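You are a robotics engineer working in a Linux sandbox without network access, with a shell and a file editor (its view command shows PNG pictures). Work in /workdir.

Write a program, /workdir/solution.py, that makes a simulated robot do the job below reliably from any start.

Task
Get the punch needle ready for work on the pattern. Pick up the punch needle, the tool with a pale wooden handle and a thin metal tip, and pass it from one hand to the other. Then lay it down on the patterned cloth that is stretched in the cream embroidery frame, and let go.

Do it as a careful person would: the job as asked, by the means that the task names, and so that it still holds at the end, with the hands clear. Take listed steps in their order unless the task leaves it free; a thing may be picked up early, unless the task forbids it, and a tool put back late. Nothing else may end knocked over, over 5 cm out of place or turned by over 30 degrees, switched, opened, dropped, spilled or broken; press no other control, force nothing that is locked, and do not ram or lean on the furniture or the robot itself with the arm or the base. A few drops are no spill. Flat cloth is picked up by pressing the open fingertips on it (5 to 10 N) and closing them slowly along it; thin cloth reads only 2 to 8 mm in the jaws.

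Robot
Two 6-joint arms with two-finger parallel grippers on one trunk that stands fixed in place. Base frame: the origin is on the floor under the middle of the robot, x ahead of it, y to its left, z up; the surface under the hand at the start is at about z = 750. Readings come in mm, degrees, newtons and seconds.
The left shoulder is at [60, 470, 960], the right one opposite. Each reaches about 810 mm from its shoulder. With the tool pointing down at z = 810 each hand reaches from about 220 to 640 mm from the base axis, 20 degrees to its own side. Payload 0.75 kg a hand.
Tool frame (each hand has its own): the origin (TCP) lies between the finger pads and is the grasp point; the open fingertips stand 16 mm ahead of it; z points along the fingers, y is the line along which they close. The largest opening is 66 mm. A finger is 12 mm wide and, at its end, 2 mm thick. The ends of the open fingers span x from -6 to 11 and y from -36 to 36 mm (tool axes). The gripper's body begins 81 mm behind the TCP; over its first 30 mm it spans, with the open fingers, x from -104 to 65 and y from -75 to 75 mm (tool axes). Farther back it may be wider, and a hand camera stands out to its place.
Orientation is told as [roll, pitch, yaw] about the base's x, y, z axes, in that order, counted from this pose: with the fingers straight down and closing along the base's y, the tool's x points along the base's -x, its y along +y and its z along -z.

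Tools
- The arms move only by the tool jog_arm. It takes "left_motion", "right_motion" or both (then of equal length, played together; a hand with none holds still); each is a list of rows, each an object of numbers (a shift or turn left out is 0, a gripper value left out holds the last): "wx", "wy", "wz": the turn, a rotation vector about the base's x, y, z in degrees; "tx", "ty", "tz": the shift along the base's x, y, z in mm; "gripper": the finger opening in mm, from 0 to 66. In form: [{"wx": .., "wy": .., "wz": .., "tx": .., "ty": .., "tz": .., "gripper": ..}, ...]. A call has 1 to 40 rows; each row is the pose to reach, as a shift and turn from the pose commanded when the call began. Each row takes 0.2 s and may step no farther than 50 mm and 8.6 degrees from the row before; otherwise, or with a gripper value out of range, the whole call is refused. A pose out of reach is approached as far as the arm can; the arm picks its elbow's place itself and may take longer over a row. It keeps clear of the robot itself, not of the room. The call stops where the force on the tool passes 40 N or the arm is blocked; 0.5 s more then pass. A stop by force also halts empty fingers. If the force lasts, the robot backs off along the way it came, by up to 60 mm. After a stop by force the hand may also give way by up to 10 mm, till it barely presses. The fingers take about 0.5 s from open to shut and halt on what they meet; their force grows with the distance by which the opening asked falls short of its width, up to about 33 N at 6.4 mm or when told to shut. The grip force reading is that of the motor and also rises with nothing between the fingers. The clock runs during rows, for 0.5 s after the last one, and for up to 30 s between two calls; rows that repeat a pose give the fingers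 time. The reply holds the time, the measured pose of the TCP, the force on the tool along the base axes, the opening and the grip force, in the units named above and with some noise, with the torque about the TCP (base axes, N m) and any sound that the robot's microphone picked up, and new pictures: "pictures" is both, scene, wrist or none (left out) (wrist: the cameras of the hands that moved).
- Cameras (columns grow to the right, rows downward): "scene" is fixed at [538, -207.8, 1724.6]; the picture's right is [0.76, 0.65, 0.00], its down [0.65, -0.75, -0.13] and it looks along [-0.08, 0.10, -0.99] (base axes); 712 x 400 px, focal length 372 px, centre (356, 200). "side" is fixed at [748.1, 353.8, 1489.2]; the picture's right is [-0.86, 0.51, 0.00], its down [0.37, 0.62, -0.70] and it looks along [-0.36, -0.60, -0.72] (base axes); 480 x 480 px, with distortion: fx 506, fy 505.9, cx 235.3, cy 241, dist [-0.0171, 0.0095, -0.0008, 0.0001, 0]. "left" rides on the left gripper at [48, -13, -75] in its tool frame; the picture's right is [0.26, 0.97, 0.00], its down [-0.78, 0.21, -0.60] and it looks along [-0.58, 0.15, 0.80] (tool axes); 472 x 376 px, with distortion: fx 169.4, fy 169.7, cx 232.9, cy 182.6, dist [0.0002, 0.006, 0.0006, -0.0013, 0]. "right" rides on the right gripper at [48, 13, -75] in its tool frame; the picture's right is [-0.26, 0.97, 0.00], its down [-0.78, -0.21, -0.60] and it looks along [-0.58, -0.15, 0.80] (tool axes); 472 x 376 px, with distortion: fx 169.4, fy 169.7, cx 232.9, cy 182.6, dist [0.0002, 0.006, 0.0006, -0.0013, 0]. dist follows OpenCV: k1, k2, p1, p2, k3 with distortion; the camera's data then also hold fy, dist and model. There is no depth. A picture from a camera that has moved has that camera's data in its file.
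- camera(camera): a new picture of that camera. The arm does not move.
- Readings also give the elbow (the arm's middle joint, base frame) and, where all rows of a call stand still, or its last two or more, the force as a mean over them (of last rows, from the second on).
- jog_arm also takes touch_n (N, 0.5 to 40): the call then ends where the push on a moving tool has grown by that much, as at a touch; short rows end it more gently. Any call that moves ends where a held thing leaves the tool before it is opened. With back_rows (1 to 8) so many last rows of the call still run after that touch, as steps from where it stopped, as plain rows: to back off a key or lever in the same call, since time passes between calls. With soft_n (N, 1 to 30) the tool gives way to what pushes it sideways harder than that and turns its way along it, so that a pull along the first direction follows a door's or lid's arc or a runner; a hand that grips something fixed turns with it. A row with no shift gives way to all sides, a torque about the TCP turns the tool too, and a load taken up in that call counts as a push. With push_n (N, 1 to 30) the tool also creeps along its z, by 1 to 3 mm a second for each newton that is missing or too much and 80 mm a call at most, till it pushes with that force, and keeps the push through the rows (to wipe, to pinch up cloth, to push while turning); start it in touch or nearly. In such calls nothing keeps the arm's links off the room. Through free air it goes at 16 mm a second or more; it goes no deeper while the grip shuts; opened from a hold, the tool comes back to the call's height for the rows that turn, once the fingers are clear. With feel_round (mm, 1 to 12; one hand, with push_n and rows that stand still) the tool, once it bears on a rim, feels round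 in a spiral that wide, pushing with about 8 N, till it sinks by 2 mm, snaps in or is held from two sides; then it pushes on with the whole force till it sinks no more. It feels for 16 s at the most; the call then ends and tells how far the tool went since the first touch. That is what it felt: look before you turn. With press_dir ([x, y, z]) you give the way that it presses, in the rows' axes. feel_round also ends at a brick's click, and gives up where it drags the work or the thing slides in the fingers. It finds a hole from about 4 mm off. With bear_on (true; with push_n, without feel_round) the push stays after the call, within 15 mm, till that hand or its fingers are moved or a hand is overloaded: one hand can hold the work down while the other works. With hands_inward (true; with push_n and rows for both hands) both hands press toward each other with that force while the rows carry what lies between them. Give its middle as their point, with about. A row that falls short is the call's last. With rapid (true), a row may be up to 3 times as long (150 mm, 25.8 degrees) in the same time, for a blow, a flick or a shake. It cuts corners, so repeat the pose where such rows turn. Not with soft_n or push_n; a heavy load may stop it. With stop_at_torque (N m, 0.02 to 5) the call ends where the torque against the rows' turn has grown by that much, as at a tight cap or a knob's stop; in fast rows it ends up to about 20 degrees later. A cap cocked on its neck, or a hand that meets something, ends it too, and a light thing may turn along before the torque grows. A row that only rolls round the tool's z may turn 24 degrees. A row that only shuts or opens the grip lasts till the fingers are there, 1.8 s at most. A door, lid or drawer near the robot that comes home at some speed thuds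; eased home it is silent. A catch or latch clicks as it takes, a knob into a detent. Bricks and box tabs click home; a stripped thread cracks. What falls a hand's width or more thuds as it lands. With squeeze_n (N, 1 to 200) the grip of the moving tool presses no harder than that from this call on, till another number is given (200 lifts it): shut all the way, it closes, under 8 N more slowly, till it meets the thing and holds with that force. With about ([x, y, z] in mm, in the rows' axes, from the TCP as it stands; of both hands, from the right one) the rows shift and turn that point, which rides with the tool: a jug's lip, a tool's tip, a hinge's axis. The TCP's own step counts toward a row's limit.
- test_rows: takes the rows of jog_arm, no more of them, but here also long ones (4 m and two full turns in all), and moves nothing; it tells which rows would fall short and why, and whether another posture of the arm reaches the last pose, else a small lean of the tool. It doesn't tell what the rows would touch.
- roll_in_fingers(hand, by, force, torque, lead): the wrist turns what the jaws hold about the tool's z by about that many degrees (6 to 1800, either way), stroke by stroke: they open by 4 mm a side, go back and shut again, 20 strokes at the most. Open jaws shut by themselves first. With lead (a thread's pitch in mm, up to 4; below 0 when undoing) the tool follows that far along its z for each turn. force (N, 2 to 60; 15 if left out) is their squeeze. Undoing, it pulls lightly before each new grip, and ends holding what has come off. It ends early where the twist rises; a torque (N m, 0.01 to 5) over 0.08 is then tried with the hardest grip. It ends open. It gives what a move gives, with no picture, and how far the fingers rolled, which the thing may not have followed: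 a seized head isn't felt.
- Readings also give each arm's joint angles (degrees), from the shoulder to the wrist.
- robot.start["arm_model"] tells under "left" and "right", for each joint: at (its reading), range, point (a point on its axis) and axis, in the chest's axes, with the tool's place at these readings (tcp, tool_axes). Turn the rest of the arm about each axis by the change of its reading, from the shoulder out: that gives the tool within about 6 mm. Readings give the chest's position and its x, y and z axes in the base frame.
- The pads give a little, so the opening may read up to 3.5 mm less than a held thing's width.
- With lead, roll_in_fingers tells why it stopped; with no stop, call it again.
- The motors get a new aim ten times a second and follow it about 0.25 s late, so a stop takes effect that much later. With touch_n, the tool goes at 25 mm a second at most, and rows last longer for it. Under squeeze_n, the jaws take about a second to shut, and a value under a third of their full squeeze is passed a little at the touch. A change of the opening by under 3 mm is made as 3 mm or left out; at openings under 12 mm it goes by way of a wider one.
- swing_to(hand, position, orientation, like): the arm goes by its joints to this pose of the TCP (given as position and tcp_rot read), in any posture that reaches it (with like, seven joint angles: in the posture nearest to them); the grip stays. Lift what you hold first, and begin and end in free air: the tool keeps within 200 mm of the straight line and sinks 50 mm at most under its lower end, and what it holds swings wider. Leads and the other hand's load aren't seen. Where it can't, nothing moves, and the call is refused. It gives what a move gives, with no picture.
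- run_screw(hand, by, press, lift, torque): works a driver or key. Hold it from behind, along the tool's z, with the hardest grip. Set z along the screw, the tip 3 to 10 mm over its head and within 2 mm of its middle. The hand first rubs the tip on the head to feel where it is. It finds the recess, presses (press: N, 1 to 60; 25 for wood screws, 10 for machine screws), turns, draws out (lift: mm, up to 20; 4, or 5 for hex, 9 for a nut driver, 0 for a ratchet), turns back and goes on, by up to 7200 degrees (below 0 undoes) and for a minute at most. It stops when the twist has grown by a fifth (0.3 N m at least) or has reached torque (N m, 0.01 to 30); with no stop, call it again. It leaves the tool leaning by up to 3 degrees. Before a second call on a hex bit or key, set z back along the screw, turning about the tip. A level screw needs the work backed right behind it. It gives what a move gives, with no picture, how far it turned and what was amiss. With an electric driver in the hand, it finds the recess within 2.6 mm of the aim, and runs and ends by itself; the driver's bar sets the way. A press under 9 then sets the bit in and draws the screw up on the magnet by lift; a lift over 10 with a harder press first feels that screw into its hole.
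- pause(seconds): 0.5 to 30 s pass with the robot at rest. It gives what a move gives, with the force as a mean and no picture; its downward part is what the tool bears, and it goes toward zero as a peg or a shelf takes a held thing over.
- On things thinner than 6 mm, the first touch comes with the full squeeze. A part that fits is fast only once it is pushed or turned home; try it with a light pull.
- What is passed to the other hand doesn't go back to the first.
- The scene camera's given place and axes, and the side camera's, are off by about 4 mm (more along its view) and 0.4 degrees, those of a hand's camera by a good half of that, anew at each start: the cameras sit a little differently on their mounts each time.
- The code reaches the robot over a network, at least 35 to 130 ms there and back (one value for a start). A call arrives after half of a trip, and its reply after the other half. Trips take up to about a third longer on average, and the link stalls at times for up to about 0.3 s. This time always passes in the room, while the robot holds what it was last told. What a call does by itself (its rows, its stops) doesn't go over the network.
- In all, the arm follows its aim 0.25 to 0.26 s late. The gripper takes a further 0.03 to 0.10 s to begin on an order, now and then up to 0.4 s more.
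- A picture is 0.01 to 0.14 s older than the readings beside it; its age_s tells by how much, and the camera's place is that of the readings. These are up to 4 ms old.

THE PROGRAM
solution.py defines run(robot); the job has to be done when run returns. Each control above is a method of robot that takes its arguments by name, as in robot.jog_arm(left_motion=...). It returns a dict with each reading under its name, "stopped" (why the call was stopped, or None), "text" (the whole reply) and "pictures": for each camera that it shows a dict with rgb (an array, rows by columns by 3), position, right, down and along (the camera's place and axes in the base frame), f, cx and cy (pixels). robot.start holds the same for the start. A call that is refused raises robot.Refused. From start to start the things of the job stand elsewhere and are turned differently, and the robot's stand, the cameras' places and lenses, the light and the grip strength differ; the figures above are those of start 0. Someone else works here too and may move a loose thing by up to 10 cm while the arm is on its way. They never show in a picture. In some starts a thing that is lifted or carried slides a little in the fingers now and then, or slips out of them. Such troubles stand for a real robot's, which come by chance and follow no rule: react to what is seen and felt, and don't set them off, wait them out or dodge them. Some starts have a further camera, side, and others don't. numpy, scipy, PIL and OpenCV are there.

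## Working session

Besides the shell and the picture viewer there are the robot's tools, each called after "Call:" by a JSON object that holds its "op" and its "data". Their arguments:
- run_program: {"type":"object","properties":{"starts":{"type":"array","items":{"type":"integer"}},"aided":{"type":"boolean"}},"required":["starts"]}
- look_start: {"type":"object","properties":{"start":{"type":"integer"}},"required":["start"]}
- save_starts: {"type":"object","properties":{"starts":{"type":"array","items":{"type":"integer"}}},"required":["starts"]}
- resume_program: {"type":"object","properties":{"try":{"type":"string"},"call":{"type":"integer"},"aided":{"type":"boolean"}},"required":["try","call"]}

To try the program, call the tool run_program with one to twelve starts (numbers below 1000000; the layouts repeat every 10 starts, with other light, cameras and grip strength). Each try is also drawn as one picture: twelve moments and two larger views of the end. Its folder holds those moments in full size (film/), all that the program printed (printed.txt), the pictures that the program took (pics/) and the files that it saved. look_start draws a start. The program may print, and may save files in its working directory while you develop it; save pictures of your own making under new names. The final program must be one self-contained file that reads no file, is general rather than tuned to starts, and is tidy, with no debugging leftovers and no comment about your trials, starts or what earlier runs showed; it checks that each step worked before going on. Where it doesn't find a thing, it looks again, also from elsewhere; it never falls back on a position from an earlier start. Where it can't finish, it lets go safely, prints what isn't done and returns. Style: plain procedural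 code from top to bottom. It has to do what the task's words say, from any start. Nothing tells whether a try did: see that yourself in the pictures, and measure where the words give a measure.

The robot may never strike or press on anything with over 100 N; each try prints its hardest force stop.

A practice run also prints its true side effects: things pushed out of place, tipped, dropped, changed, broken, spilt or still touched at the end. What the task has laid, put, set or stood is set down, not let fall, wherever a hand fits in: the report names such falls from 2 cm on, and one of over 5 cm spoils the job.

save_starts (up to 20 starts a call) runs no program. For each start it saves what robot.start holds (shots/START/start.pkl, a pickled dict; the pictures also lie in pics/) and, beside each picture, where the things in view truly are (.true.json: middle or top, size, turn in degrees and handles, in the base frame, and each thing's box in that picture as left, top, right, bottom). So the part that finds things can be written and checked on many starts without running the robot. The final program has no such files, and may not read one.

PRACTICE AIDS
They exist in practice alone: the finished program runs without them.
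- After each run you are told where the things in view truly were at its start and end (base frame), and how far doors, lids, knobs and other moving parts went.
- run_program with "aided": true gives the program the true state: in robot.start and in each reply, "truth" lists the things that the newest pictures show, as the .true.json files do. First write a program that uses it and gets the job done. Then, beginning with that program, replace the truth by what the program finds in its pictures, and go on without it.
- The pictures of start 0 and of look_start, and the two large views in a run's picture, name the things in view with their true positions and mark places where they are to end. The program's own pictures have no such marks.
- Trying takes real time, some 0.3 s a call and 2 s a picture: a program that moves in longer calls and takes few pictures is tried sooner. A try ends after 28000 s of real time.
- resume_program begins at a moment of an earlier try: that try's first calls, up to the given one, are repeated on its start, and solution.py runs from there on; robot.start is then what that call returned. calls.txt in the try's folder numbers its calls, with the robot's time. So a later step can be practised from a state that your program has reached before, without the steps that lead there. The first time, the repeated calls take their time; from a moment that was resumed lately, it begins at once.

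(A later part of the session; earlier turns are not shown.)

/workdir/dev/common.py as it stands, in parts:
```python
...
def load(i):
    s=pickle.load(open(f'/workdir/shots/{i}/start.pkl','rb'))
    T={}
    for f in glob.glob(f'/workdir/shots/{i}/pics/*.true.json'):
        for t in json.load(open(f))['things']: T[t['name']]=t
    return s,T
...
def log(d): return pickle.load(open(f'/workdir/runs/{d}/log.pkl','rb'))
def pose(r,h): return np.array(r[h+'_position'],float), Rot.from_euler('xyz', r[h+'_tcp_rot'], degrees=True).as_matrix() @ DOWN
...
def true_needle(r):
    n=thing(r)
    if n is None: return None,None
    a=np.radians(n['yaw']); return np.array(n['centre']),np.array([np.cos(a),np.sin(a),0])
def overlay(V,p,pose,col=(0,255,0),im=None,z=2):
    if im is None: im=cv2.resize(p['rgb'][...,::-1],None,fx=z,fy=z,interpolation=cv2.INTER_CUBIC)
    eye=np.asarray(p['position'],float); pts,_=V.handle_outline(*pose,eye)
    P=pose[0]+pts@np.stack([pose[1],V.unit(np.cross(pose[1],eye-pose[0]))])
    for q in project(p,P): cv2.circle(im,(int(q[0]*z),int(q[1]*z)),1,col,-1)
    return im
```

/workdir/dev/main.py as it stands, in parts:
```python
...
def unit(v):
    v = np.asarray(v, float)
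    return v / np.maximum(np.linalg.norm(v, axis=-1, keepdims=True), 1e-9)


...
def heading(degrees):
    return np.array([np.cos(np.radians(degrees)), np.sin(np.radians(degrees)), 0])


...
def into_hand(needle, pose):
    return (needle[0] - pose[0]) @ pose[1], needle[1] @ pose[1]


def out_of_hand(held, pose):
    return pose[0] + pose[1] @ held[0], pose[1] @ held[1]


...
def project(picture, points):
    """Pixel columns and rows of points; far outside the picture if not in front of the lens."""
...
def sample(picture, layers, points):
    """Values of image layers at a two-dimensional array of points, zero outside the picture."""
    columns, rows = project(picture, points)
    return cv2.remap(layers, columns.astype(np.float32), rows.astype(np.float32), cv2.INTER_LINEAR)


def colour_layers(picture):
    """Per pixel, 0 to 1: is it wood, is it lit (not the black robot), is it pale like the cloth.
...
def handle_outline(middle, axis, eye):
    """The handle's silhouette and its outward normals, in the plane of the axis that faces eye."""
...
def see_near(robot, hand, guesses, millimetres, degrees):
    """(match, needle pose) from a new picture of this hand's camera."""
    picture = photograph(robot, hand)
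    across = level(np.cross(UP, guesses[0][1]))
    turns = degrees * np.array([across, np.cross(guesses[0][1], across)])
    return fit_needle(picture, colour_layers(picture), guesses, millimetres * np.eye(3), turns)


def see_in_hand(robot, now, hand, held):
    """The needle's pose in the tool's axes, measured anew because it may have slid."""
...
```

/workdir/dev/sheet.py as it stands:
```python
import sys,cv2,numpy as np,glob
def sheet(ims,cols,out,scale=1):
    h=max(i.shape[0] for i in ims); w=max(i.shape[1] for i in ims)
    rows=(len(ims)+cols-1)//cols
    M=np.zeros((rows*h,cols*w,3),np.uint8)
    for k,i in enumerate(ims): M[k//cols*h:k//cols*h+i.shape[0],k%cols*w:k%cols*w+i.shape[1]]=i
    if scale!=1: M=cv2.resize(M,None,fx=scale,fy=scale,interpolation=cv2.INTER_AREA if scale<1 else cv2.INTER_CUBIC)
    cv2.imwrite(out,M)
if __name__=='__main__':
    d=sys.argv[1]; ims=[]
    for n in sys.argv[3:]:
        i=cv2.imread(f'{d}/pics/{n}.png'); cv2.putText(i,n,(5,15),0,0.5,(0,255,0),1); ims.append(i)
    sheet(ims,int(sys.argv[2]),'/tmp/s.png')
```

Call:
{"op": "run_program", "data": {"starts": [200,201], "aided": true}}

```text
start 200: the program ran to its end; ended at 161 s after 91 calls; force stops 0; side effects: none; picture: runs/009_start200/film.png
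truly, at the start (base frame, mm): punch needle middle [496.0, 45.0, 764.0], turned 151.0 degrees; stretched cloth top [553.0, -264.0, 810.0], turned -90.0 degrees; embroidery frame middle [555.0, -271.0, 787.0], turned -90.0 degrees; white yarn middle [556.0, 263.0, 753.0]; pen pot middle [440.0, 475.0, 799.0], turned -90.0 degrees
truly, at the end (base frame, mm): punch needle middle [564.0, -273.0, 824.0], turned 163.0 degrees; stretched cloth top [552.0, -265.0, 810.0], turned -90.0 degrees; embroidery frame middle [555.0, -271.0, 787.0], turned -90.0 degrees; pen pot middle [440.0, 475.0, 799.0], turned -90.0 degrees; white yarn middle [556.0, 263.0, 753.0]; dial middle [580.0, 475.0, 798.0], turned to 0.0 degrees (shut 0.0, open 355.0); kitchen timer middle [580.0, 475.0, 767.0], turned -70.0 degrees; yarn skein middle [755.0, 255.0, 798.0], turned -90.0 degrees
truly, parts that move: dial turns from 0 (shut) to 355 (open) degrees: 0 at the start, 0 to 0 on the way, 0 at the end
moved [516.  35. 767.] [573.  52. 767.]
Done: the needle was passed from hand to hand and lies on the pattern.

start 201: the program ran to its end; ended at 159 s after 94 calls; force stops 0; side effects: none; picture: runs/009_start201/film.png
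truly, at the start (base frame, mm): punch needle middle [530.0, 60.0, 764.0], turned -46.0 degrees; stretched cloth top [553.0, -314.0, 810.0], turned -90.0 degrees; embroidery frame middle [555.0, -320.0, 787.0], turned -90.0 degrees; white yarn middle [556.0, 213.0, 753.0]; pen pot middle [440.0, 425.0, 799.0], turned -90.0 degrees; marker pen middle [720.0, 19.0, 759.0], turned -90.0 degrees
truly, at the end (base frame, mm): punch needle middle [548.0, -318.0, 824.0], turned 57.0 degrees; stretched cloth top [553.0, -314.0, 810.0], turned -90.0 degrees; pen pot middle [440.0, 425.0, 799.0], turned -90.0 degrees; embroidery frame middle [555.0, -320.0, 787.0], turned -90.0 degrees; dial middle [580.0, 425.0, 798.0], turned to 0.0 degrees (shut 0.0, open 355.0); white yarn middle [556.0, 213.0, 753.0]; kitchen timer middle [580.0, 425.0, 767.0], turned -70.0 degrees; yarn skein middle [755.0, 205.0, 798.0], turned -90.0 degrees
truly, parts that move: dial turns from 0 (shut) to 355 (open) degrees: 0 at the start, 0 to 0 on the way, 0 at the end
moved [518.  69. 764.] [596. 103. 764.]
The left hand did not get the needle; looking again.
Done: the needle was passed from hand to hand and lies on the pattern.
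```

```bash
cd /workdir/dev; python3 summ.py 009
```

```text
start200 t160 F25  M(558,-273) l0.43 l0.53 l0.46 low(-2,F6,764) H(-16,z10,p48,w17) H(-18,z5,p34,w17) r0.38 r0.45 M(558,-272) H(19,z6,p9,w12) low(-4,F8,819) M(556,-273) S0.72 | moved [516.  35. 767.] Done: the needle was p
start201 t159 F28  M(550,-319) l-0.26 S0.92 l0.65 l0.56 l0.55 low(-3,F10,764) H(-20,z5,p14,w12) H(-19,z4,p22,w11) r0.58 r0.53 M(550,-319) H(23,z6,p-6,w17) low(-3,F7,818) M(550,-319) S0.84 | moved [518.  69. 764.] The left hand did not  Done: the needle was p
```

Call:
{"op": "run_program", "data": {"starts": [202,203,204,205,206,207,208,209], "aided": true}}

```text
start 202: the program ran to its end; ended at 180 s after 98 calls; force stops 0; side effects: none; picture: runs/010_start202/film.png
truly, at the start (base frame, mm): punch needle middle [552.0, 162.0, 764.0], turned 34.0 degrees; stretched cloth top [553.0, -314.0, 810.0], turned -90.0 degrees; embroidery frame middle [555.0, -321.0, 787.0], turned -90.0 degrees; white yarn middle [556.0, 213.0, 753.0]
truly, at the end (base frame, mm): punch needle middle [548.0, -315.0, 824.0], turned -166.0 degrees; stretched cloth top [553.0, -315.0, 810.0], turned -90.0 degrees; pen pot middle [440.0, 425.0, 799.0], turned -90.0 degrees; embroidery frame middle [555.0, -321.0, 787.0], turned -90.0 degrees; dial middle [580.0, 425.0, 798.0], turned to 0.0 degrees (shut 0.0, open 355.0); white yarn middle [556.0, 213.0, 753.0]; kitchen timer middle [580.0, 425.0, 767.0], turned -70.0 degrees; yarn skein middle [755.0, 205.0, 798.0], turned -90.0 degrees
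truly, parts that move: dial turns from 0 (shut) to 355 (open) degrees: 0 at the start, 0 to 0 on the way, 0 at the end
moved [543. 160. 768.] [514. 232. 768.]
The left hand did not get the needle; looking again.
Done: the needle was passed from hand to hand and lies on the pattern.

start 203: the program ran to its end; ended at 164 s after 93 calls; force stops 0; side effects: none; picture: runs/010_start203/film.png
truly, at the start (base frame, mm): punch needle middle [431.0, 109.0, 764.0], turned -82.0 degrees; stretched cloth top [503.0, -264.0, 810.0], turned -90.0 degrees; embroidery frame middle [505.0, -271.0, 787.0], turned -90.0 degrees; white yarn middle [506.0, 263.0, 753.0]; marker pen middle [670.0, 69.0, 759.0], turned -90.0 degrees
truly, at the end (base frame, mm): punch needle middle [507.0, -284.0, 824.0], turned 31.0 degrees; stretched cloth top [503.0, -264.0, 810.0], turned -90.0 degrees; embroidery frame middle [505.0, -270.0, 787.0], turned -90.0 degrees; pen pot middle [390.0, 475.0, 799.0], turned -90.0 degrees; white yarn middle [506.0, 263.0, 753.0]; dial middle [530.0, 475.0, 798.0], turned to 0.0 degrees (shut 0.0, open 355.0); kitchen timer middle [530.0, 475.0, 767.0], turned -70.0 degrees; yarn skein middle [705.0, 255.0, 798.0], turned -90.0 degrees
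truly, parts that move: dial turns from 0 (shut) to 355 (open) degrees: 0 at the start, 0 to 0 on the way, 0 at the end
moved [434. 113. 766.] [372.  67. 766.]
The left hand did not get the needle; looking again.
Done: the needle was passed from hand to hand and lies on the pattern.

start 204: the program ran to its end; ended at 166 s after 95 calls; force stops 0; side effects: none; picture: runs/010_start204/film.png
truly, at the start (base frame, mm): punch needle middle [395.0, 64.0, 764.0], turned 114.0 degrees; stretched cloth top [553.0, -264.0, 810.0], turned -90.0 degrees; embroidery frame middle [555.0, -271.0, 787.0], turned -90.0 degrees; white yarn middle [556.0, 263.0, 753.0]; pen pot middle [440.0, 475.0, 799.0], turned -90.0 degrees
truly, at the end (base frame, mm): punch needle middle [549.0, -267.0, 824.0], turned -118.0 degrees; stretched cloth top [552.0, -264.0, 810.0], turned -90.0 degrees; pen pot middle [440.0, 475.0, 799.0], turned -90.0 degrees; embroidery frame middle [555.0, -270.0, 787.0], turned -90.0 degrees; white yarn middle [556.0, 263.0, 753.0]; dial middle [580.0, 475.0, 798.0], turned to 0.0 degrees (shut 0.0, open 355.0); kitchen timer middle [580.0, 475.0, 767.0], turned -70.0 degrees; yarn skein middle [755.0, 255.0, 798.0], turned -90.0 degrees
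truly, parts that move: dial turns from 0 (shut) to 355 (open) degrees: 0 at the start, 0 to 0 on the way, 0 at the end
moved [397.  53. 765.] [447. 115. 765.]
The left hand did not get the needle; looking again.
Done: the needle was passed from hand to hand and lies on the pattern.

start 205: the program ran to its end; ended at 159 s after 92 calls; force stops 0; side effects: none; picture: runs/010_start205/film.png
truly, at the start (base frame, mm): punch needle middle [475.0, 116.0, 764.0], turned -165.0 degrees; stretched cloth top [553.0, -314.0, 810.0], turned -90.0 degrees; embroidery frame middle [555.0, -321.0, 787.0], turned -90.0 degrees; white yarn middle [556.0, 213.0, 753.0]
truly, at the end (base frame, mm): punch needle middle [551.0, -317.0, 824.0], turned -108.0 degrees; stretched cloth top [552.0, -314.0, 810.0], turned -90.0 degrees; pen pot middle [440.0, 425.0, 799.0], turned -90.0 degrees; embroidery frame middle [555.0, -321.0, 787.0], turned -90.0 degrees; dial middle [580.0, 425.0, 798.0], turned to 0.0 degrees (shut 0.0, open 355.0); white yarn middle [556.0, 213.0, 753.0]; kitchen timer middle [580.0, 425.0, 767.0], turned -70.0 degrees; yarn skein middle [755.0, 205.0, 798.0], turned -90.0 degrees
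truly, parts that move: dial turns from 0 (shut) to 355 (open) degrees: 0 at the start, 0 to 0 on the way, 0 at the end
moved [488. 118. 767.] [484.  42. 767.]
Done: the needle was passed from hand to hand and lies on the pattern.

start 206: the program ran to its end; ended at 160 s after 91 calls; force stops 0; side effects: none; picture: runs/010_start206/film.png
truly, at the start (base frame, mm): punch needle middle [431.0, 126.0, 764.0], turned 160.0 degrees; stretched cloth top [503.0, -314.0, 810.0], turned -90.0 degrees; embroidery frame middle [505.0, -321.0, 787.0], turned -90.0 degrees; white yarn middle [506.0, 213.0, 753.0]; pen pot middle [390.0, 425.0, 799.0], turned -90.0 degrees; marker pen middle [670.0, 19.0, 759.0], turned -90.0 degrees; dial middle [530.0, 425.0, 798.0], turned to 0.0 degrees (shut 0.0, open 355.0); kitchen timer middle [530.0, 425.0, 767.0], turned -70.0 degrees; yarn skein middle [705.0, 205.0, 798.0], turned -90.0 degrees
truly, at the end (base frame, mm): punch needle middle [499.0, -322.0, 824.0], turned -163.0 degrees; stretched cloth top [503.0, -314.0, 810.0], turned -90.0 degrees; embroidery frame middle [505.0, -321.0, 787.0], turned -90.0 degrees; pen pot middle [390.0, 425.0, 799.0], turned -90.0 degrees; dial middle [530.0, 425.0, 798.0], turned to 0.0 degrees (shut 0.0, open 355.0); white yarn middle [506.0, 213.0, 753.0]; kitchen timer middle [530.0, 425.0, 767.0], turned -70.0 degrees; yarn skein middle [705.0, 205.0, 798.0], turned -90.0 degrees; lint roller middle [700.0, 425.0, 776.0], turned -6.0 degrees
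truly, parts that move: dial turns from 0 (shut) to 355 (open) degrees: 0 at the start, 0 to 0 on the way, 0 at the end
moved [439. 119. 767.] [482.  73. 767.]
The left hand did not get the needle; looking again.
Done: the needle was passed from hand to hand and lies on the pattern.

start 207: the program ran to its end; ended at 162 s after 93 calls; force stops 0; side effects: none; picture: runs/010_start207/film.png
truly, at the start (base frame, mm): punch needle middle [444.0, 141.0, 764.0], turned 165.0 degrees; stretched cloth top [503.0, -264.0, 810.0], turned -90.0 degrees; embroidery frame middle [505.0, -270.0, 787.0], turned -90.0 degrees; white yarn middle [506.0, 263.0, 753.0]; marker pen middle [670.0, 69.0, 759.0], turned -90.0 degrees; pen pot middle [390.0, 475.0, 799.0], turned -90.0 degrees; yarn skein middle [705.0, 255.0, 798.0], turned -90.0 degrees; dial middle [530.0, 475.0, 798.0], turned to 0.0 degrees (shut 0.0, open 355.0); kitchen timer middle [530.0, 475.0, 767.0], turned -70.0 degrees
truly, at the end (base frame, mm): punch needle middle [502.0, -266.0, 824.0], turned -149.0 degrees; stretched cloth top [503.0, -264.0, 810.0], turned -90.0 degrees; embroidery frame middle [505.0, -270.0, 787.0], turned -90.0 degrees; pen pot middle [390.0, 475.0, 799.0], turned -90.0 degrees; white yarn middle [506.0, 263.0, 753.0]; dial middle [530.0, 475.0, 798.0], turned to 0.0 degrees (shut 0.0, open 355.0); kitchen timer middle [530.0, 475.0, 767.0], turned -70.0 degrees; yarn skein middle [705.0, 255.0, 798.0], turned -90.0 degrees
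truly, parts that move: dial turns from 0 (shut) to 355 (open) degrees: 0 at the start, 0 to 0 on the way, 0 at the end
moved [456. 138. 766.] [522. 118. 766.]
The left hand did not get the needle; looking again.
Done: the needle was passed from hand to hand and lies on the pattern.

start 208: the program ran to its end; ended at 231 s after 113 calls; force stops 0; side effects: none; picture: runs/010_start208/film.png
truly, at the start (base frame, mm): punch needle middle [544.0, 135.0, 764.0], turned 92.0 degrees; stretched cloth top [603.0, -265.0, 810.0], turned -90.0 degrees; embroidery frame middle [605.0, -271.0, 787.0], turned -90.0 degrees
truly, at the end (base frame, mm): punch needle middle [624.0, 161.0, 764.0], turned 143.0 degrees; stretched cloth top [603.0, -265.0, 810.0], turned -90.0 degrees; pen pot middle [490.0, 475.0, 799.0], turned -90.0 degrees; embroidery frame middle [605.0, -271.0, 787.0], turned -90.0 degrees; white yarn middle [606.0, 263.0, 753.0]; dial middle [630.0, 475.0, 798.0], turned to 0.0 degrees (shut 0.0, open 355.0); kitchen timer middle [630.0, 475.0, 767.0], turned -70.0 degrees
truly, parts that move: dial turns from 0 (shut) to 355 (open) degrees: 0 at the start, 0 to 0 on the way, 0 at the end
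moved [542. 121. 765.] [618. 174. 765.]
The left hand did not get the needle; looking again.
The left hand did not get the needle; looking again.
The left hand did not get the needle; looking again.
The left hand did not get the needle; looking again.
The left hand did not get the needle; looking again.
The left hand did not get the needle; looking again.
Not done: the needle was not picked up and passed over and is not on the pattern.

start 209: the program ran to its end; ended at 162 s after 91 calls; force stops 0; side effects: none; picture: runs/010_start209/film.png
truly, at the start (base frame, mm): punch needle middle [557.0, 114.0, 764.0], turned 118.0 degrees; stretched cloth top [553.0, -264.0, 810.0], turned -90.0 degrees; embroidery frame middle [555.0, -271.0, 787.0], turned -90.0 degrees; white yarn middle [556.0, 263.0, 753.0]; pen pot middle [440.0, 475.0, 799.0], turned -90.0 degrees
truly, at the end (base frame, mm): punch needle middle [550.0, -271.0, 824.0], turned 119.0 degrees; stretched cloth top [553.0, -265.0, 810.0], turned -90.0 degrees; embroidery frame middle [555.0, -271.0, 787.0], turned -90.0 degrees; pen pot middle [440.0, 475.0, 799.0], turned -90.0 degrees; white yarn middle [556.0, 263.0, 753.0]; dial middle [580.0, 475.0, 798.0], turned to 0.0 degrees (shut 0.0, open 355.0); kitchen timer middle [580.0, 475.0, 767.0], turned -70.0 degrees; yarn skein middle [755.0, 255.0, 798.0], turned -90.0 degrees
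truly, parts that move: dial turns from 0 (shut) to 355 (open) degrees: 0 at the start, 0 to 0 on the way, 0 at the end
moved [561.  99. 768.] [474. 107. 768.]
The left hand did not get the needle; looking again.
Done: the needle was passed from hand to hand and lies on the pattern.
```

```bash
cd /workdir/dev; python3 summ.py 010
```

```text
start202 t178 F27  M(552,-315) l-0.20 S0.62 S0.83 l0.81 l0.71 l0.63 low(-2,F8,764) H(-21,z7,p4,w16) H(-19,z6,p6,w16) r0.42 r0.34 M(552,-317) H(13,z3,p9,w10) low(-7,F12,821) M(552,-315) S0.34 S0.69 | moved [543. 160. 768.] The left hand did not  Done: the needle was p
start203 t164 F20  M(510,-281) l-0.25 S0.81 l0.80 l0.79 l0.76 low(-10,F5,764) H(-17,z-5,p-0,w9) H(-19,z-3,p-1,w9) r0.56 r0.57 M(510,-281) H(22,z3,p-4,w24) low(-4,F7,823) M(510,-281) S0.77 | moved [434. 113. 766.] The left hand did not  Done: the needle was p
start204 t166 F23  M(549,-270) l-0.09 S0.83 l0.77 l0.74 l0.74 low(-7,F5,764) H(-21,z2,p0,w17) H(-20,z3,p0,w17) r0.55 r0.62 M(549,-270) H(19,z4,p6,w12) low(-5,F8,818) M(547,-269) S0.71 | moved [397.  53. 765.] The left hand did not  Done: the needle was p
start205 t159 F34  M(553,-320) l0.62 l0.81 l0.78 low(-4,F4,764) H(-19,z1,p-3,w17) H(-18,z4,p-11,w17) r0.51 r0.56 M(555,-320) H(21,z6,p-0,w9) low(-4,F6,828) M(553,-320) S0.83 | moved [488. 118. 767.] Done: the needle was p
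start206 t160 F22  M(498,-320) l-0.07 S0.88 l0.71 l0.64 l0.63 low(-6,F6,764) H(-21,z-0,p20,w16) H(-15,z-4,p26,w16) r0.26 r0.30 M(499,-321) H(14,z14,p3,w12) low(-6,F5,820) M(498,-320) S0.63 | moved [439. 119. 767.] The left hand did not  Done: the needle was p
start207 t162 F24  M(498,-266) l-0.17 S0.88 l0.71 l0.63 l0.60 low(-7,F5,764) H(-19,z-3,p17,w16) H(-13,z-11,p21,w16) r0.48 r0.54 M(499,-266) H(21,z8,p-0,w12) low(-4,F6,821) M(498,-266) S0.74 | moved [456. 138. 766.] The left hand did not  Done: the needle was p
start208 t231 F29  M(598,-267) l-0.28 S0.87 l0.53 l0.29 S0.88 S0.42 S0.88 S0.52 S0.86 S0.65 l0.54 l0.33 l0.17 S0.88 S0.37 S0.88 S0.53 S0.86 S0.66 NOPOSE S0.86 S0.67 S0.88 S0.54 S0.86 S0.62 l0.16 S0.87 S0.54 S0.88 S0.54 S0.86 S0.58 l0.17 | moved [542. 121. 765.] The left hand did not  The left hand did not  The left hand did not  The left hand did not  The left hand did not  The left hand did not  Not done: the needle w
start209 t162 F25  M(552,-269) l-0.42 S0.84 l0.69 l0.62 l0.57 low(-6,F4,764) H(-20,z3,p4,w17) H(-20,z5,p3,w17) r0.38 r0.34 M(552,-270) H(18,z10,p-4,w12) low(-6,F6,825) M(552,-270) S0.85 | moved [561.  99. 768.] The left hand did not  Done: the needle was p
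```

```bash
cd /workdir/dev; cat > looks.py <<'E'
from common import *
import main as V, sys
from sheet import sheet
def looks(d):
    L=log(d); out=[]; last=L[0][2]
    for j,(n,k,r) in enumerate(L):
        if n=='jog_arm': last=r
        if n=='note' and k=='mark' and r['out']=='go': out=[]
        if n=='note' and k in('see_near','see_in_hand'):
            h=r['args'][0]; p=L[j-1][2]['pictures'][h]
            nd=r['out'][1] if k=='see_near' else V.out_of_hand(r['out'],pose(last,h))
            out.append((p,nd,r,last))
    return out
if __name__=='__main__':
    top=[];bot=[]
    for a in sys.argv[1:]:
        d,idx=a.split(':'); K=looks(d)
        for i in idx.split(','):
            p,nd,r,_=K[int(i)]; c=project(p,nd[0]).astype(int); x=int(np.clip(c[0]-70,0,332)); y=int(np.clip(c[1]-115,0,156))
            top.append(overlay(V,p,nd,z=2)[2*y:2*y+440,2*x:2*x+280]); Lr=V.colour_layers(p)
            w=(np.dstack([Lr[...,0]+0.5*(1-Lr[...,1]),Lr[...,0],Lr[...,0]]).clip(0,1)*255).astype(np.uint8)
            bot.append(cv2.resize(w,None,fx=2,fy=2)[2*y:2*y+440,2*x:2*x+280])
    sheet(top+bot,len(top),'/tmp/a.png',min(1,1500/280/len(top)))
E
python3 looks.py 010_start208:1,2,5 010_start206:6,7,8
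```

```text
(no output)
```

View /tmp/a.png

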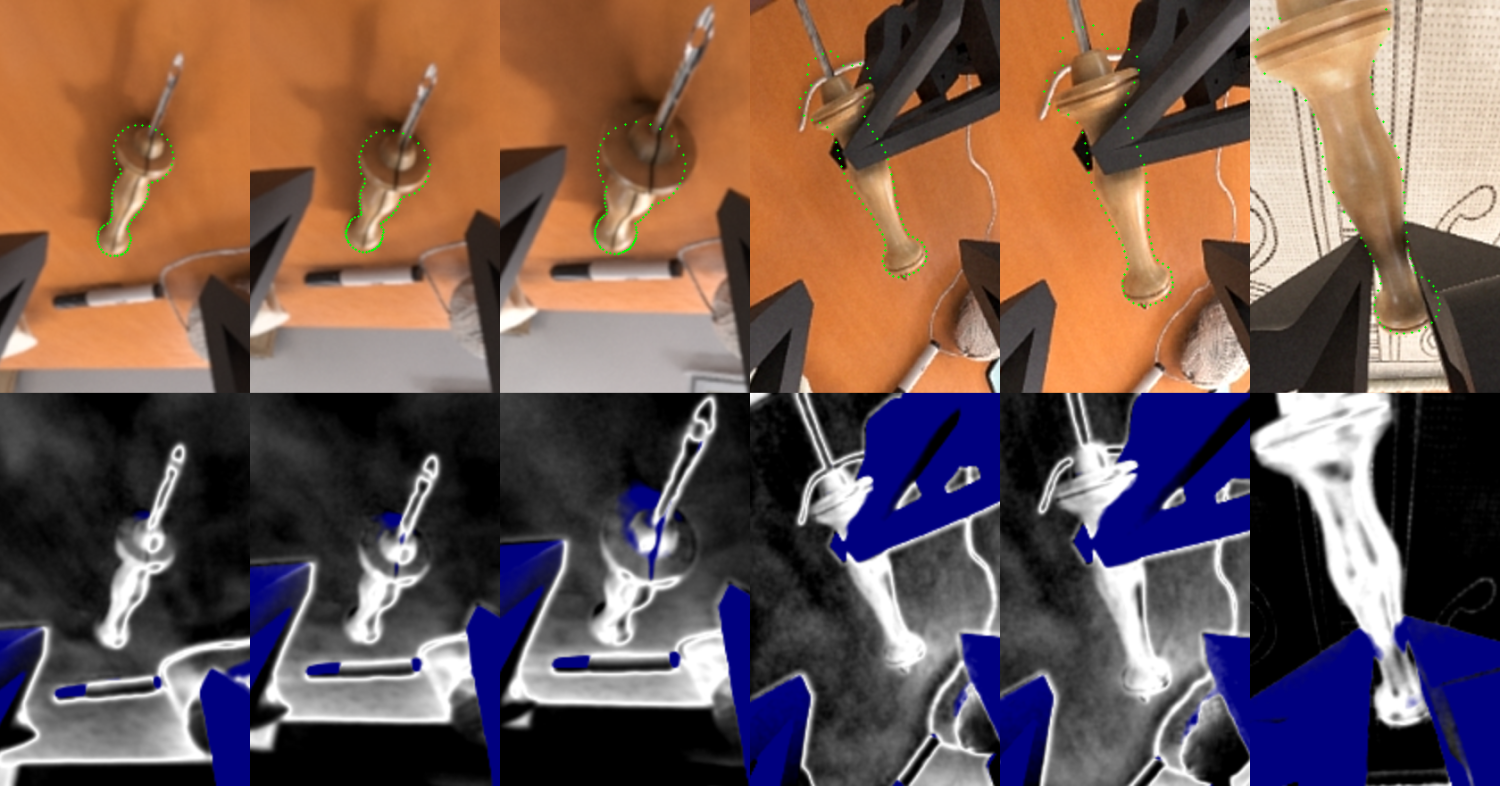

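```bash
cd /workdir/dev; cat > t6.py <<'E'
from looks import *
def yellow(picture):
    rgb = cv2.GaussianBlur(np.asarray(picture["rgb"], np.float32), (0, 0), 0.7)
    red, green, blue = np.moveaxis(rgb, -1, 0)
    warmth = np.log((red + 8) / (blue + 8)); light = red / max(np.percentile(red, 90), 1)
    o=np.median(rgb[(light > 0.4) & (warmth > 0.9) & (green > 1.4 * blue)],0); w=np.median(rgb[(light > 0.6) & (warmth < 0.5)],0)
    n=V.unit(np.cross(w,o)); n*=np.sign(n[1])
    return (rgb@n)/(red+20)
top=[];mid=[];bot=[]
def add(p,P,z):
    c=project(p,P).astype(int); a,b=100//z,140//z; x=int(np.clip(c[0]-a,0,p['rgb'].shape[1]-2*a)); y=int(np.clip(c[1]-b,0,p['rgb'].shape[0]-2*b))
    f=lambda im: cv2.resize(im[y:y+2*b,x:x+2*a],(200,280),interpolation=cv2.INTER_CUBIC)
    g=lambda L: np.dstack([(L.clip(0,1)*255).astype(np.uint8)]*3)
    top.append(f(p['rgb'][...,::-1])); mid.append(f(g(V.colour_layers(p)[...,0]))); bot.append(f(g(0.25+yellow(p)*10)))
for d,idx in (('010_start208',(2,5)),('010_start206',(7,)),('006_start109',(2,)),('007_start27806',(6,))):
    K=looks(d)
    for i in idx: add(K[i][0],K[i][1][0],2 if i<6 else 1)
for i in (5,25,34):
    s,T=load(i); add(s['pictures']['scene'],T['punch needle']['centre'],2)
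sheet(top+mid+bot,len(top),'/tmp/a.png')
E
python3 t6.py
```

```text
(no output)
```

View /tmp/a.png

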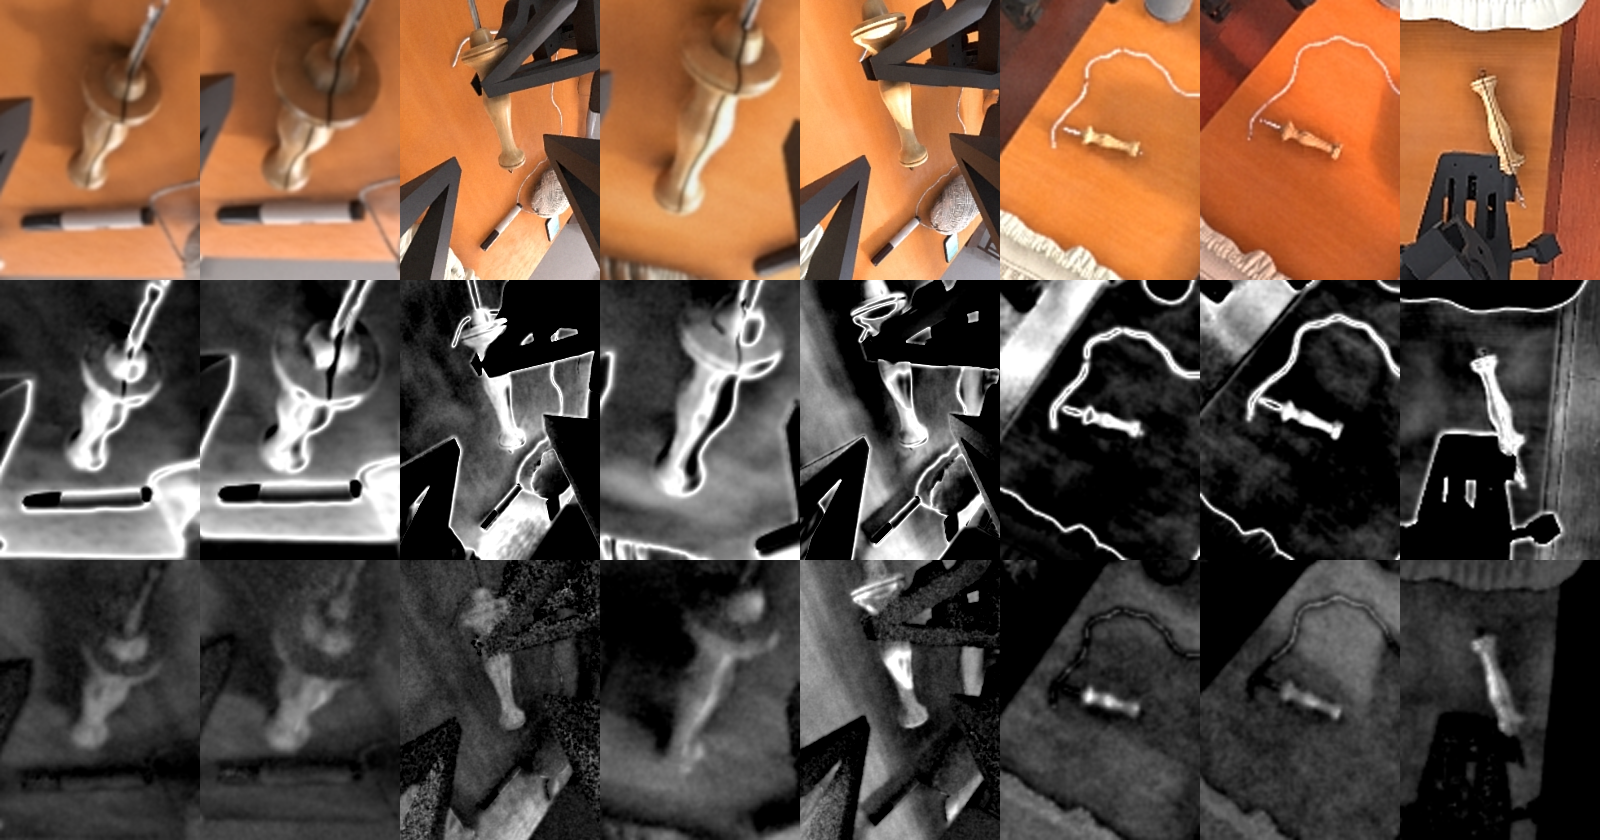

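```bash
cd /workdir/dev; cat > mkdata.py <<'E'
from common import *
import sys
D=[]
for d in sorted(glob.glob('/workdir/runs/0*')):
    d=os.path.basename(d)
    if int(d[:3])<5 or not os.path.exists(f'/workdir/runs/{d}/log.pkl'): continue
    L=log(d); last=L[0][2]; seq=None; allseq=[]
    for j,(n,k,r) in enumerate(L):
        if n=='jog_arm':
            if r['tag'].endswith('set_jaws') and seq and 'grip' not in seq and seq['hand']+'_motion' in k and k[seq['hand']+'_motion'][-1]['gripper']==0: seq['grip']=pose(last,seq['hand'])
            last=r
        if n=='note' and k=='see_near':
            h,g,mm,dg=r['args']; p=L[j-1][2]['pictures'][h]
            if mm>=10: seq={'run':d,'hand':h,'kind':'pass' if 'over' in L[j-1][2]['tag'] else 'pick','looks':[],'inhand':[],'truth':true_needle(last)}; allseq.append(seq)
            seq['looks'].append((p,g,mm,dg,r['out']))
        if n=='note' and k=='see_in_hand':
            h=r['args'][0]; [s for s in allseq if s['hand']==h][-1]['inhand'].append((L[j-1][2]['pictures'][h],{k:v for k,v in last.items() if k.startswith(h)},r['out']))
    D+=[s for s in allseq if len(s['looks'])>1]
pickle.dump(D,open('data.pkl','wb')); print(len(D),sum(s['kind']=='pass' for s in D))
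E
python3 mkdata.py
cat > variants.py <<'E'
import main as V, numpy as np, cv2
base_layers=V.colour_layers
def layers(picture):
    L=base_layers(picture)
    rgb = cv2.GaussianBlur(np.asarray(picture["rgb"], np.float32), (0, 0), 0.7)
    red, green, blue = np.moveaxis(rgb, -1, 0)
    warmth = np.log((red + 8) / (blue + 8)); light = red / max(np.percentile(red, 90), 1)
    O=rgb[(light > 0.4) & (warmth > 0.9) & (green > 1.4 * blue)]; Wh=rgb[(light > 0.6) & (warmth < 0.5)]
    w=np.median(Wh,0) if len(Wh)>2000 else np.array([200,195,185.]); o=np.median(O,0) if len(O)>2000 else w*[1,0.62,0.33]
    n=V.unit(np.cross(w,o)); n*=np.sign(n[1])
    return np.dstack([L[...,0],L[...,1],(rgb@n)/(red+20),np.log(green+15)]).astype(np.float32)
def make(a,b,c,off):
    def outline_match(picture, layers, middles, axes, margin):
        eye = np.asarray(picture["position"], float)
        points, normals = V.handle_outline(middles.mean(0), V.unit(axes.mean(0)), eye)
        pixel = np.linalg.norm(middles.mean(0) - eye) / picture["f"]
        plane = np.stack([axes, V.unit(np.cross(axes, eye - middles))], 1)
        length = np.hypot(*np.gradient(V.project(picture, middles[:, None] + points @ plane), axis=2))
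        length = np.clip(length, 1e-3, 8 / pixel)
        evidence = 0
        for reach in (max(margin / 2, 0.8 * pixel), max(margin, 1.6 * pixel)):
            inner, outer = (V.sample(picture, layers, middles[:, None] + (points + d * normals) @ plane) for d in (-min(reach, 5), reach))
            d=inner-outer
            step = a*np.tanh(2.5*d[...,0])+b*np.tanh(80*d[...,2])+c*np.tanh(7*np.abs(d[...,3]))
            evidence = evidence + (step - off) / (2-2*off) * inner[..., 1] * outer[..., 1]
        return (evidence * length).sum(1) / length.sum(1).mean()
    return outline_match
def use(v):
    if v!='main':
        V.colour_layers=layers; V.outline_match=make(*eval(v))
E
cat > evalv.py <<'E'
from common import *
import main as V, variants, sys
from multiprocessing import Pool
cv2.setNumThreads(1)
D=pickle.load(open('data.pkl','rb'))
class R:
    def __init__(s,p): s.p=p
    def camera(s,camera): return {'pictures':{camera:s.p}}
def desc(o):
    ah=-o[1]*np.sign(o[1][0]); return np.array([(V.PINCH-o[0])@ah,o[0][2]+ah[2]*(2-o[0][0])/ah[0],np.degrees(np.arcsin(ah[2]))])
def one(i):
    s=D[i]; h=s['hand']; nd=None; ms=[]; P=[]
    for p,g,mm,dg,_ in s['looks']:
        m,nd=V.see_near(R(p),h,g if nd is None else [nd]*len(g),mm,dg); ms.append(m); P.append(nd)
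    H=[]
    if 'grip' in s:
        held=V.into_hand(nd,s['grip']); H.append(desc(held))
        for p,now,_ in s['inhand'][:2]: held=V.see_in_hand(R(p),now,h,held); H.append(desc(held))
    rng=np.random.default_rng(i); p=s['looks'][0][0]; wrong=-1; m,u=P[0]; L=V.colour_layers(p)
    for t in range(5):
        g=(m+rng.uniform(40,100)*V.heading(rng.uniform(0,360)),Rot.from_euler('z',rng.uniform(-30,30),degrees=True).apply(u))
        sc,(mm,uu)=V.see_near(R(p),h,[g],12,6)
        if np.linalg.norm(mm-m)>25: wrong=max(wrong,sc)
    return ms,np.linalg.norm(P[-1][0]-P[-2][0]),H,wrong,P
if __name__=='__main__':
  for v in sys.argv[1:]:
    variants.use(v)
    with Pool(2) as p: O=p.map(one,range(len(D)))
    pickle.dump(O,open('/tmp/O.pkl','wb'))
    print('==',v); q=lambda x,p=(50,90,100): np.round(np.percentile(x,p,axis=0).T,1).tolist()
    for kind in('pick','pass'):
        o=[x for x,s in zip(O,D) if s['kind']==kind]
        print(kind,'first',q([100*x[0][0] for x in o],(0,10,50)),'last',q([100*x[0][-1] for x in o],(0,10,50)),'wrong',q([100*x[3] for x in o],(90,100)),'step',q([x[1] for x in o]))
        print('   pred-H1',q([abs(x[2][1]-x[2][0]) for x in o if len(x[2])>1]),*(('H1-H2',q([abs(x[2][2]-x[2][1]) for x in o if len(x[2])>2])) if kind=='pick' else ()))
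E
export OMP_NUM_THREADS=1 OPENBLAS_NUM_THREADS=1; time python3 evalv.py 1,0,0,0.25 0.45,0.3,0.25,0.3
```

```text
97 37
== 1,0,0,0.25
pick first [43.3, 61.2, 75.2] last [16.9, 44.1, 63.7] wrong [14.9, 31.5] step [2.9, 5.3, 11.0]
   pred-H1 [[1.0, 4.8, 10.0], [1.7, 4.1, 5.6], [1.4, 3.7, 22.0]] H1-H2 [[1.0, 5.8, 12.0], [1.8, 6.6, 9.6], [2.4, 10.8, 14.4]]
pass first [26.4, 39.6, 48.2] last [30.1, 37.8, 50.5] wrong [13.6, 30.6] step [2.9, 5.2, 10.9]
   pred-H1 [[1.2, 3.6, 5.1], [1.5, 5.2, 10.2], [2.4, 6.1, 12.3]]
== 0.45,0.3,0.25,0.3
pick first [40.2, 59.9, 77.0] last [20.5, 45.1, 66.6] wrong [1.1, 8.7] step [2.6, 4.7, 5.9]
   pred-H1 [[0.9, 3.7, 9.9], [1.3, 3.2, 4.4], [1.2, 2.9, 4.8]] H1-H2 [[0.5, 1.8, 5.0], [1.6, 5.5, 7.2], [0.7, 5.7, 9.1]]
pass first [25.9, 38.1, 45.9] last [32.3, 39.2, 46.4] wrong [5.8, 24.0] step [2.1, 4.4, 4.7]
   pred-H1 [[1.4, 2.9, 4.2], [0.9, 2.3, 3.1], [2.9, 5.5, 7.5]]
real	5m41.468s
user	10m3.778s
sys	0m37.857s
```

```bash
cd /workdir/dev; export OMP_NUM_THREADS=1 OPENBLAS_NUM_THREADS=1; time python3 evalv.py 0.33,0.33,0.33,0.3 0.3,0.45,0.25,0.25 0.35,0.2,0.45,0.35
```

```text
== 0.33,0.33,0.33,0.3
pick first [40.4, 59.9, 76.7] last [22.6, 45.0, 66.9] wrong [2.1, 50.1] step [2.4, 4.7, 5.4]
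   pred-H1 [[1.0, 3.9, 9.8], [1.5, 3.0, 4.5], [1.3, 3.3, 4.7]] H1-H2 [[0.5, 2.0, 5.1], [3.1, 6.7, 9.6], [1.5, 7.0, 13.5]]
pass first [23.0, 36.3, 45.2] last [29.8, 39.0, 45.0] wrong [10.6, 28.0] step [2.3, 4.6, 4.9]
   pred-H1 [[1.5, 2.5, 4.2], [0.8, 2.4, 3.6], [2.0, 6.0, 8.1]]
== 0.3,0.45,0.25,0.25
pick first [42.3, 62.1, 79.6] last [24.5, 47.7, 68.8] wrong [7.3, 32.7] step [2.5, 4.5, 5.6]
   pred-H1 [[1.0, 3.9, 9.9], [1.5, 3.4, 4.0], [1.4, 3.7, 6.1]] H1-H2 [[0.0, 1.4, 3.9], [0.0, 6.8, 9.5], [0.0, 4.7, 6.4]]
pass first [23.4, 39.3, 50.0] last [30.3, 43.6, 49.1] wrong [13.1, 34.2] step [2.2, 4.4, 6.2]
   pred-H1 [[1.2, 2.8, 4.2], [1.0, 2.4, 5.1], [3.0, 6.6, 9.0]]
Still running in the background as job /tmp/bash_jobs.1000/343d5359de93 (pid 3332).
```

```bash
tail -5 /tmp/bash_jobs.1000/343d5359de93/stdout
```

```text
== 0.35,0.2,0.45,0.35
pick first [39.4, 58.7, 75.9] last [20.7, 44.7, 66.6] wrong [3.4, 45.5] step [2.3, 4.2, 6.3]
   pred-H1 [[0.9, 4.5, 9.8], [1.3, 3.4, 4.6], [1.2, 3.2, 5.2]] H1-H2 [[0.7, 3.5, 4.7], [2.5, 5.8, 7.8], [2.1, 4.9, 15.5]]
pass first [24.2, 31.7, 41.9] last [29.5, 33.7, 41.5] wrong [8.9, 21.5] step [2.2, 4.2, 4.5]
   pred-H1 [[1.3, 3.0, 4.3], [0.7, 2.5, 2.8], [2.3, 6.2, 8.7]]
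```

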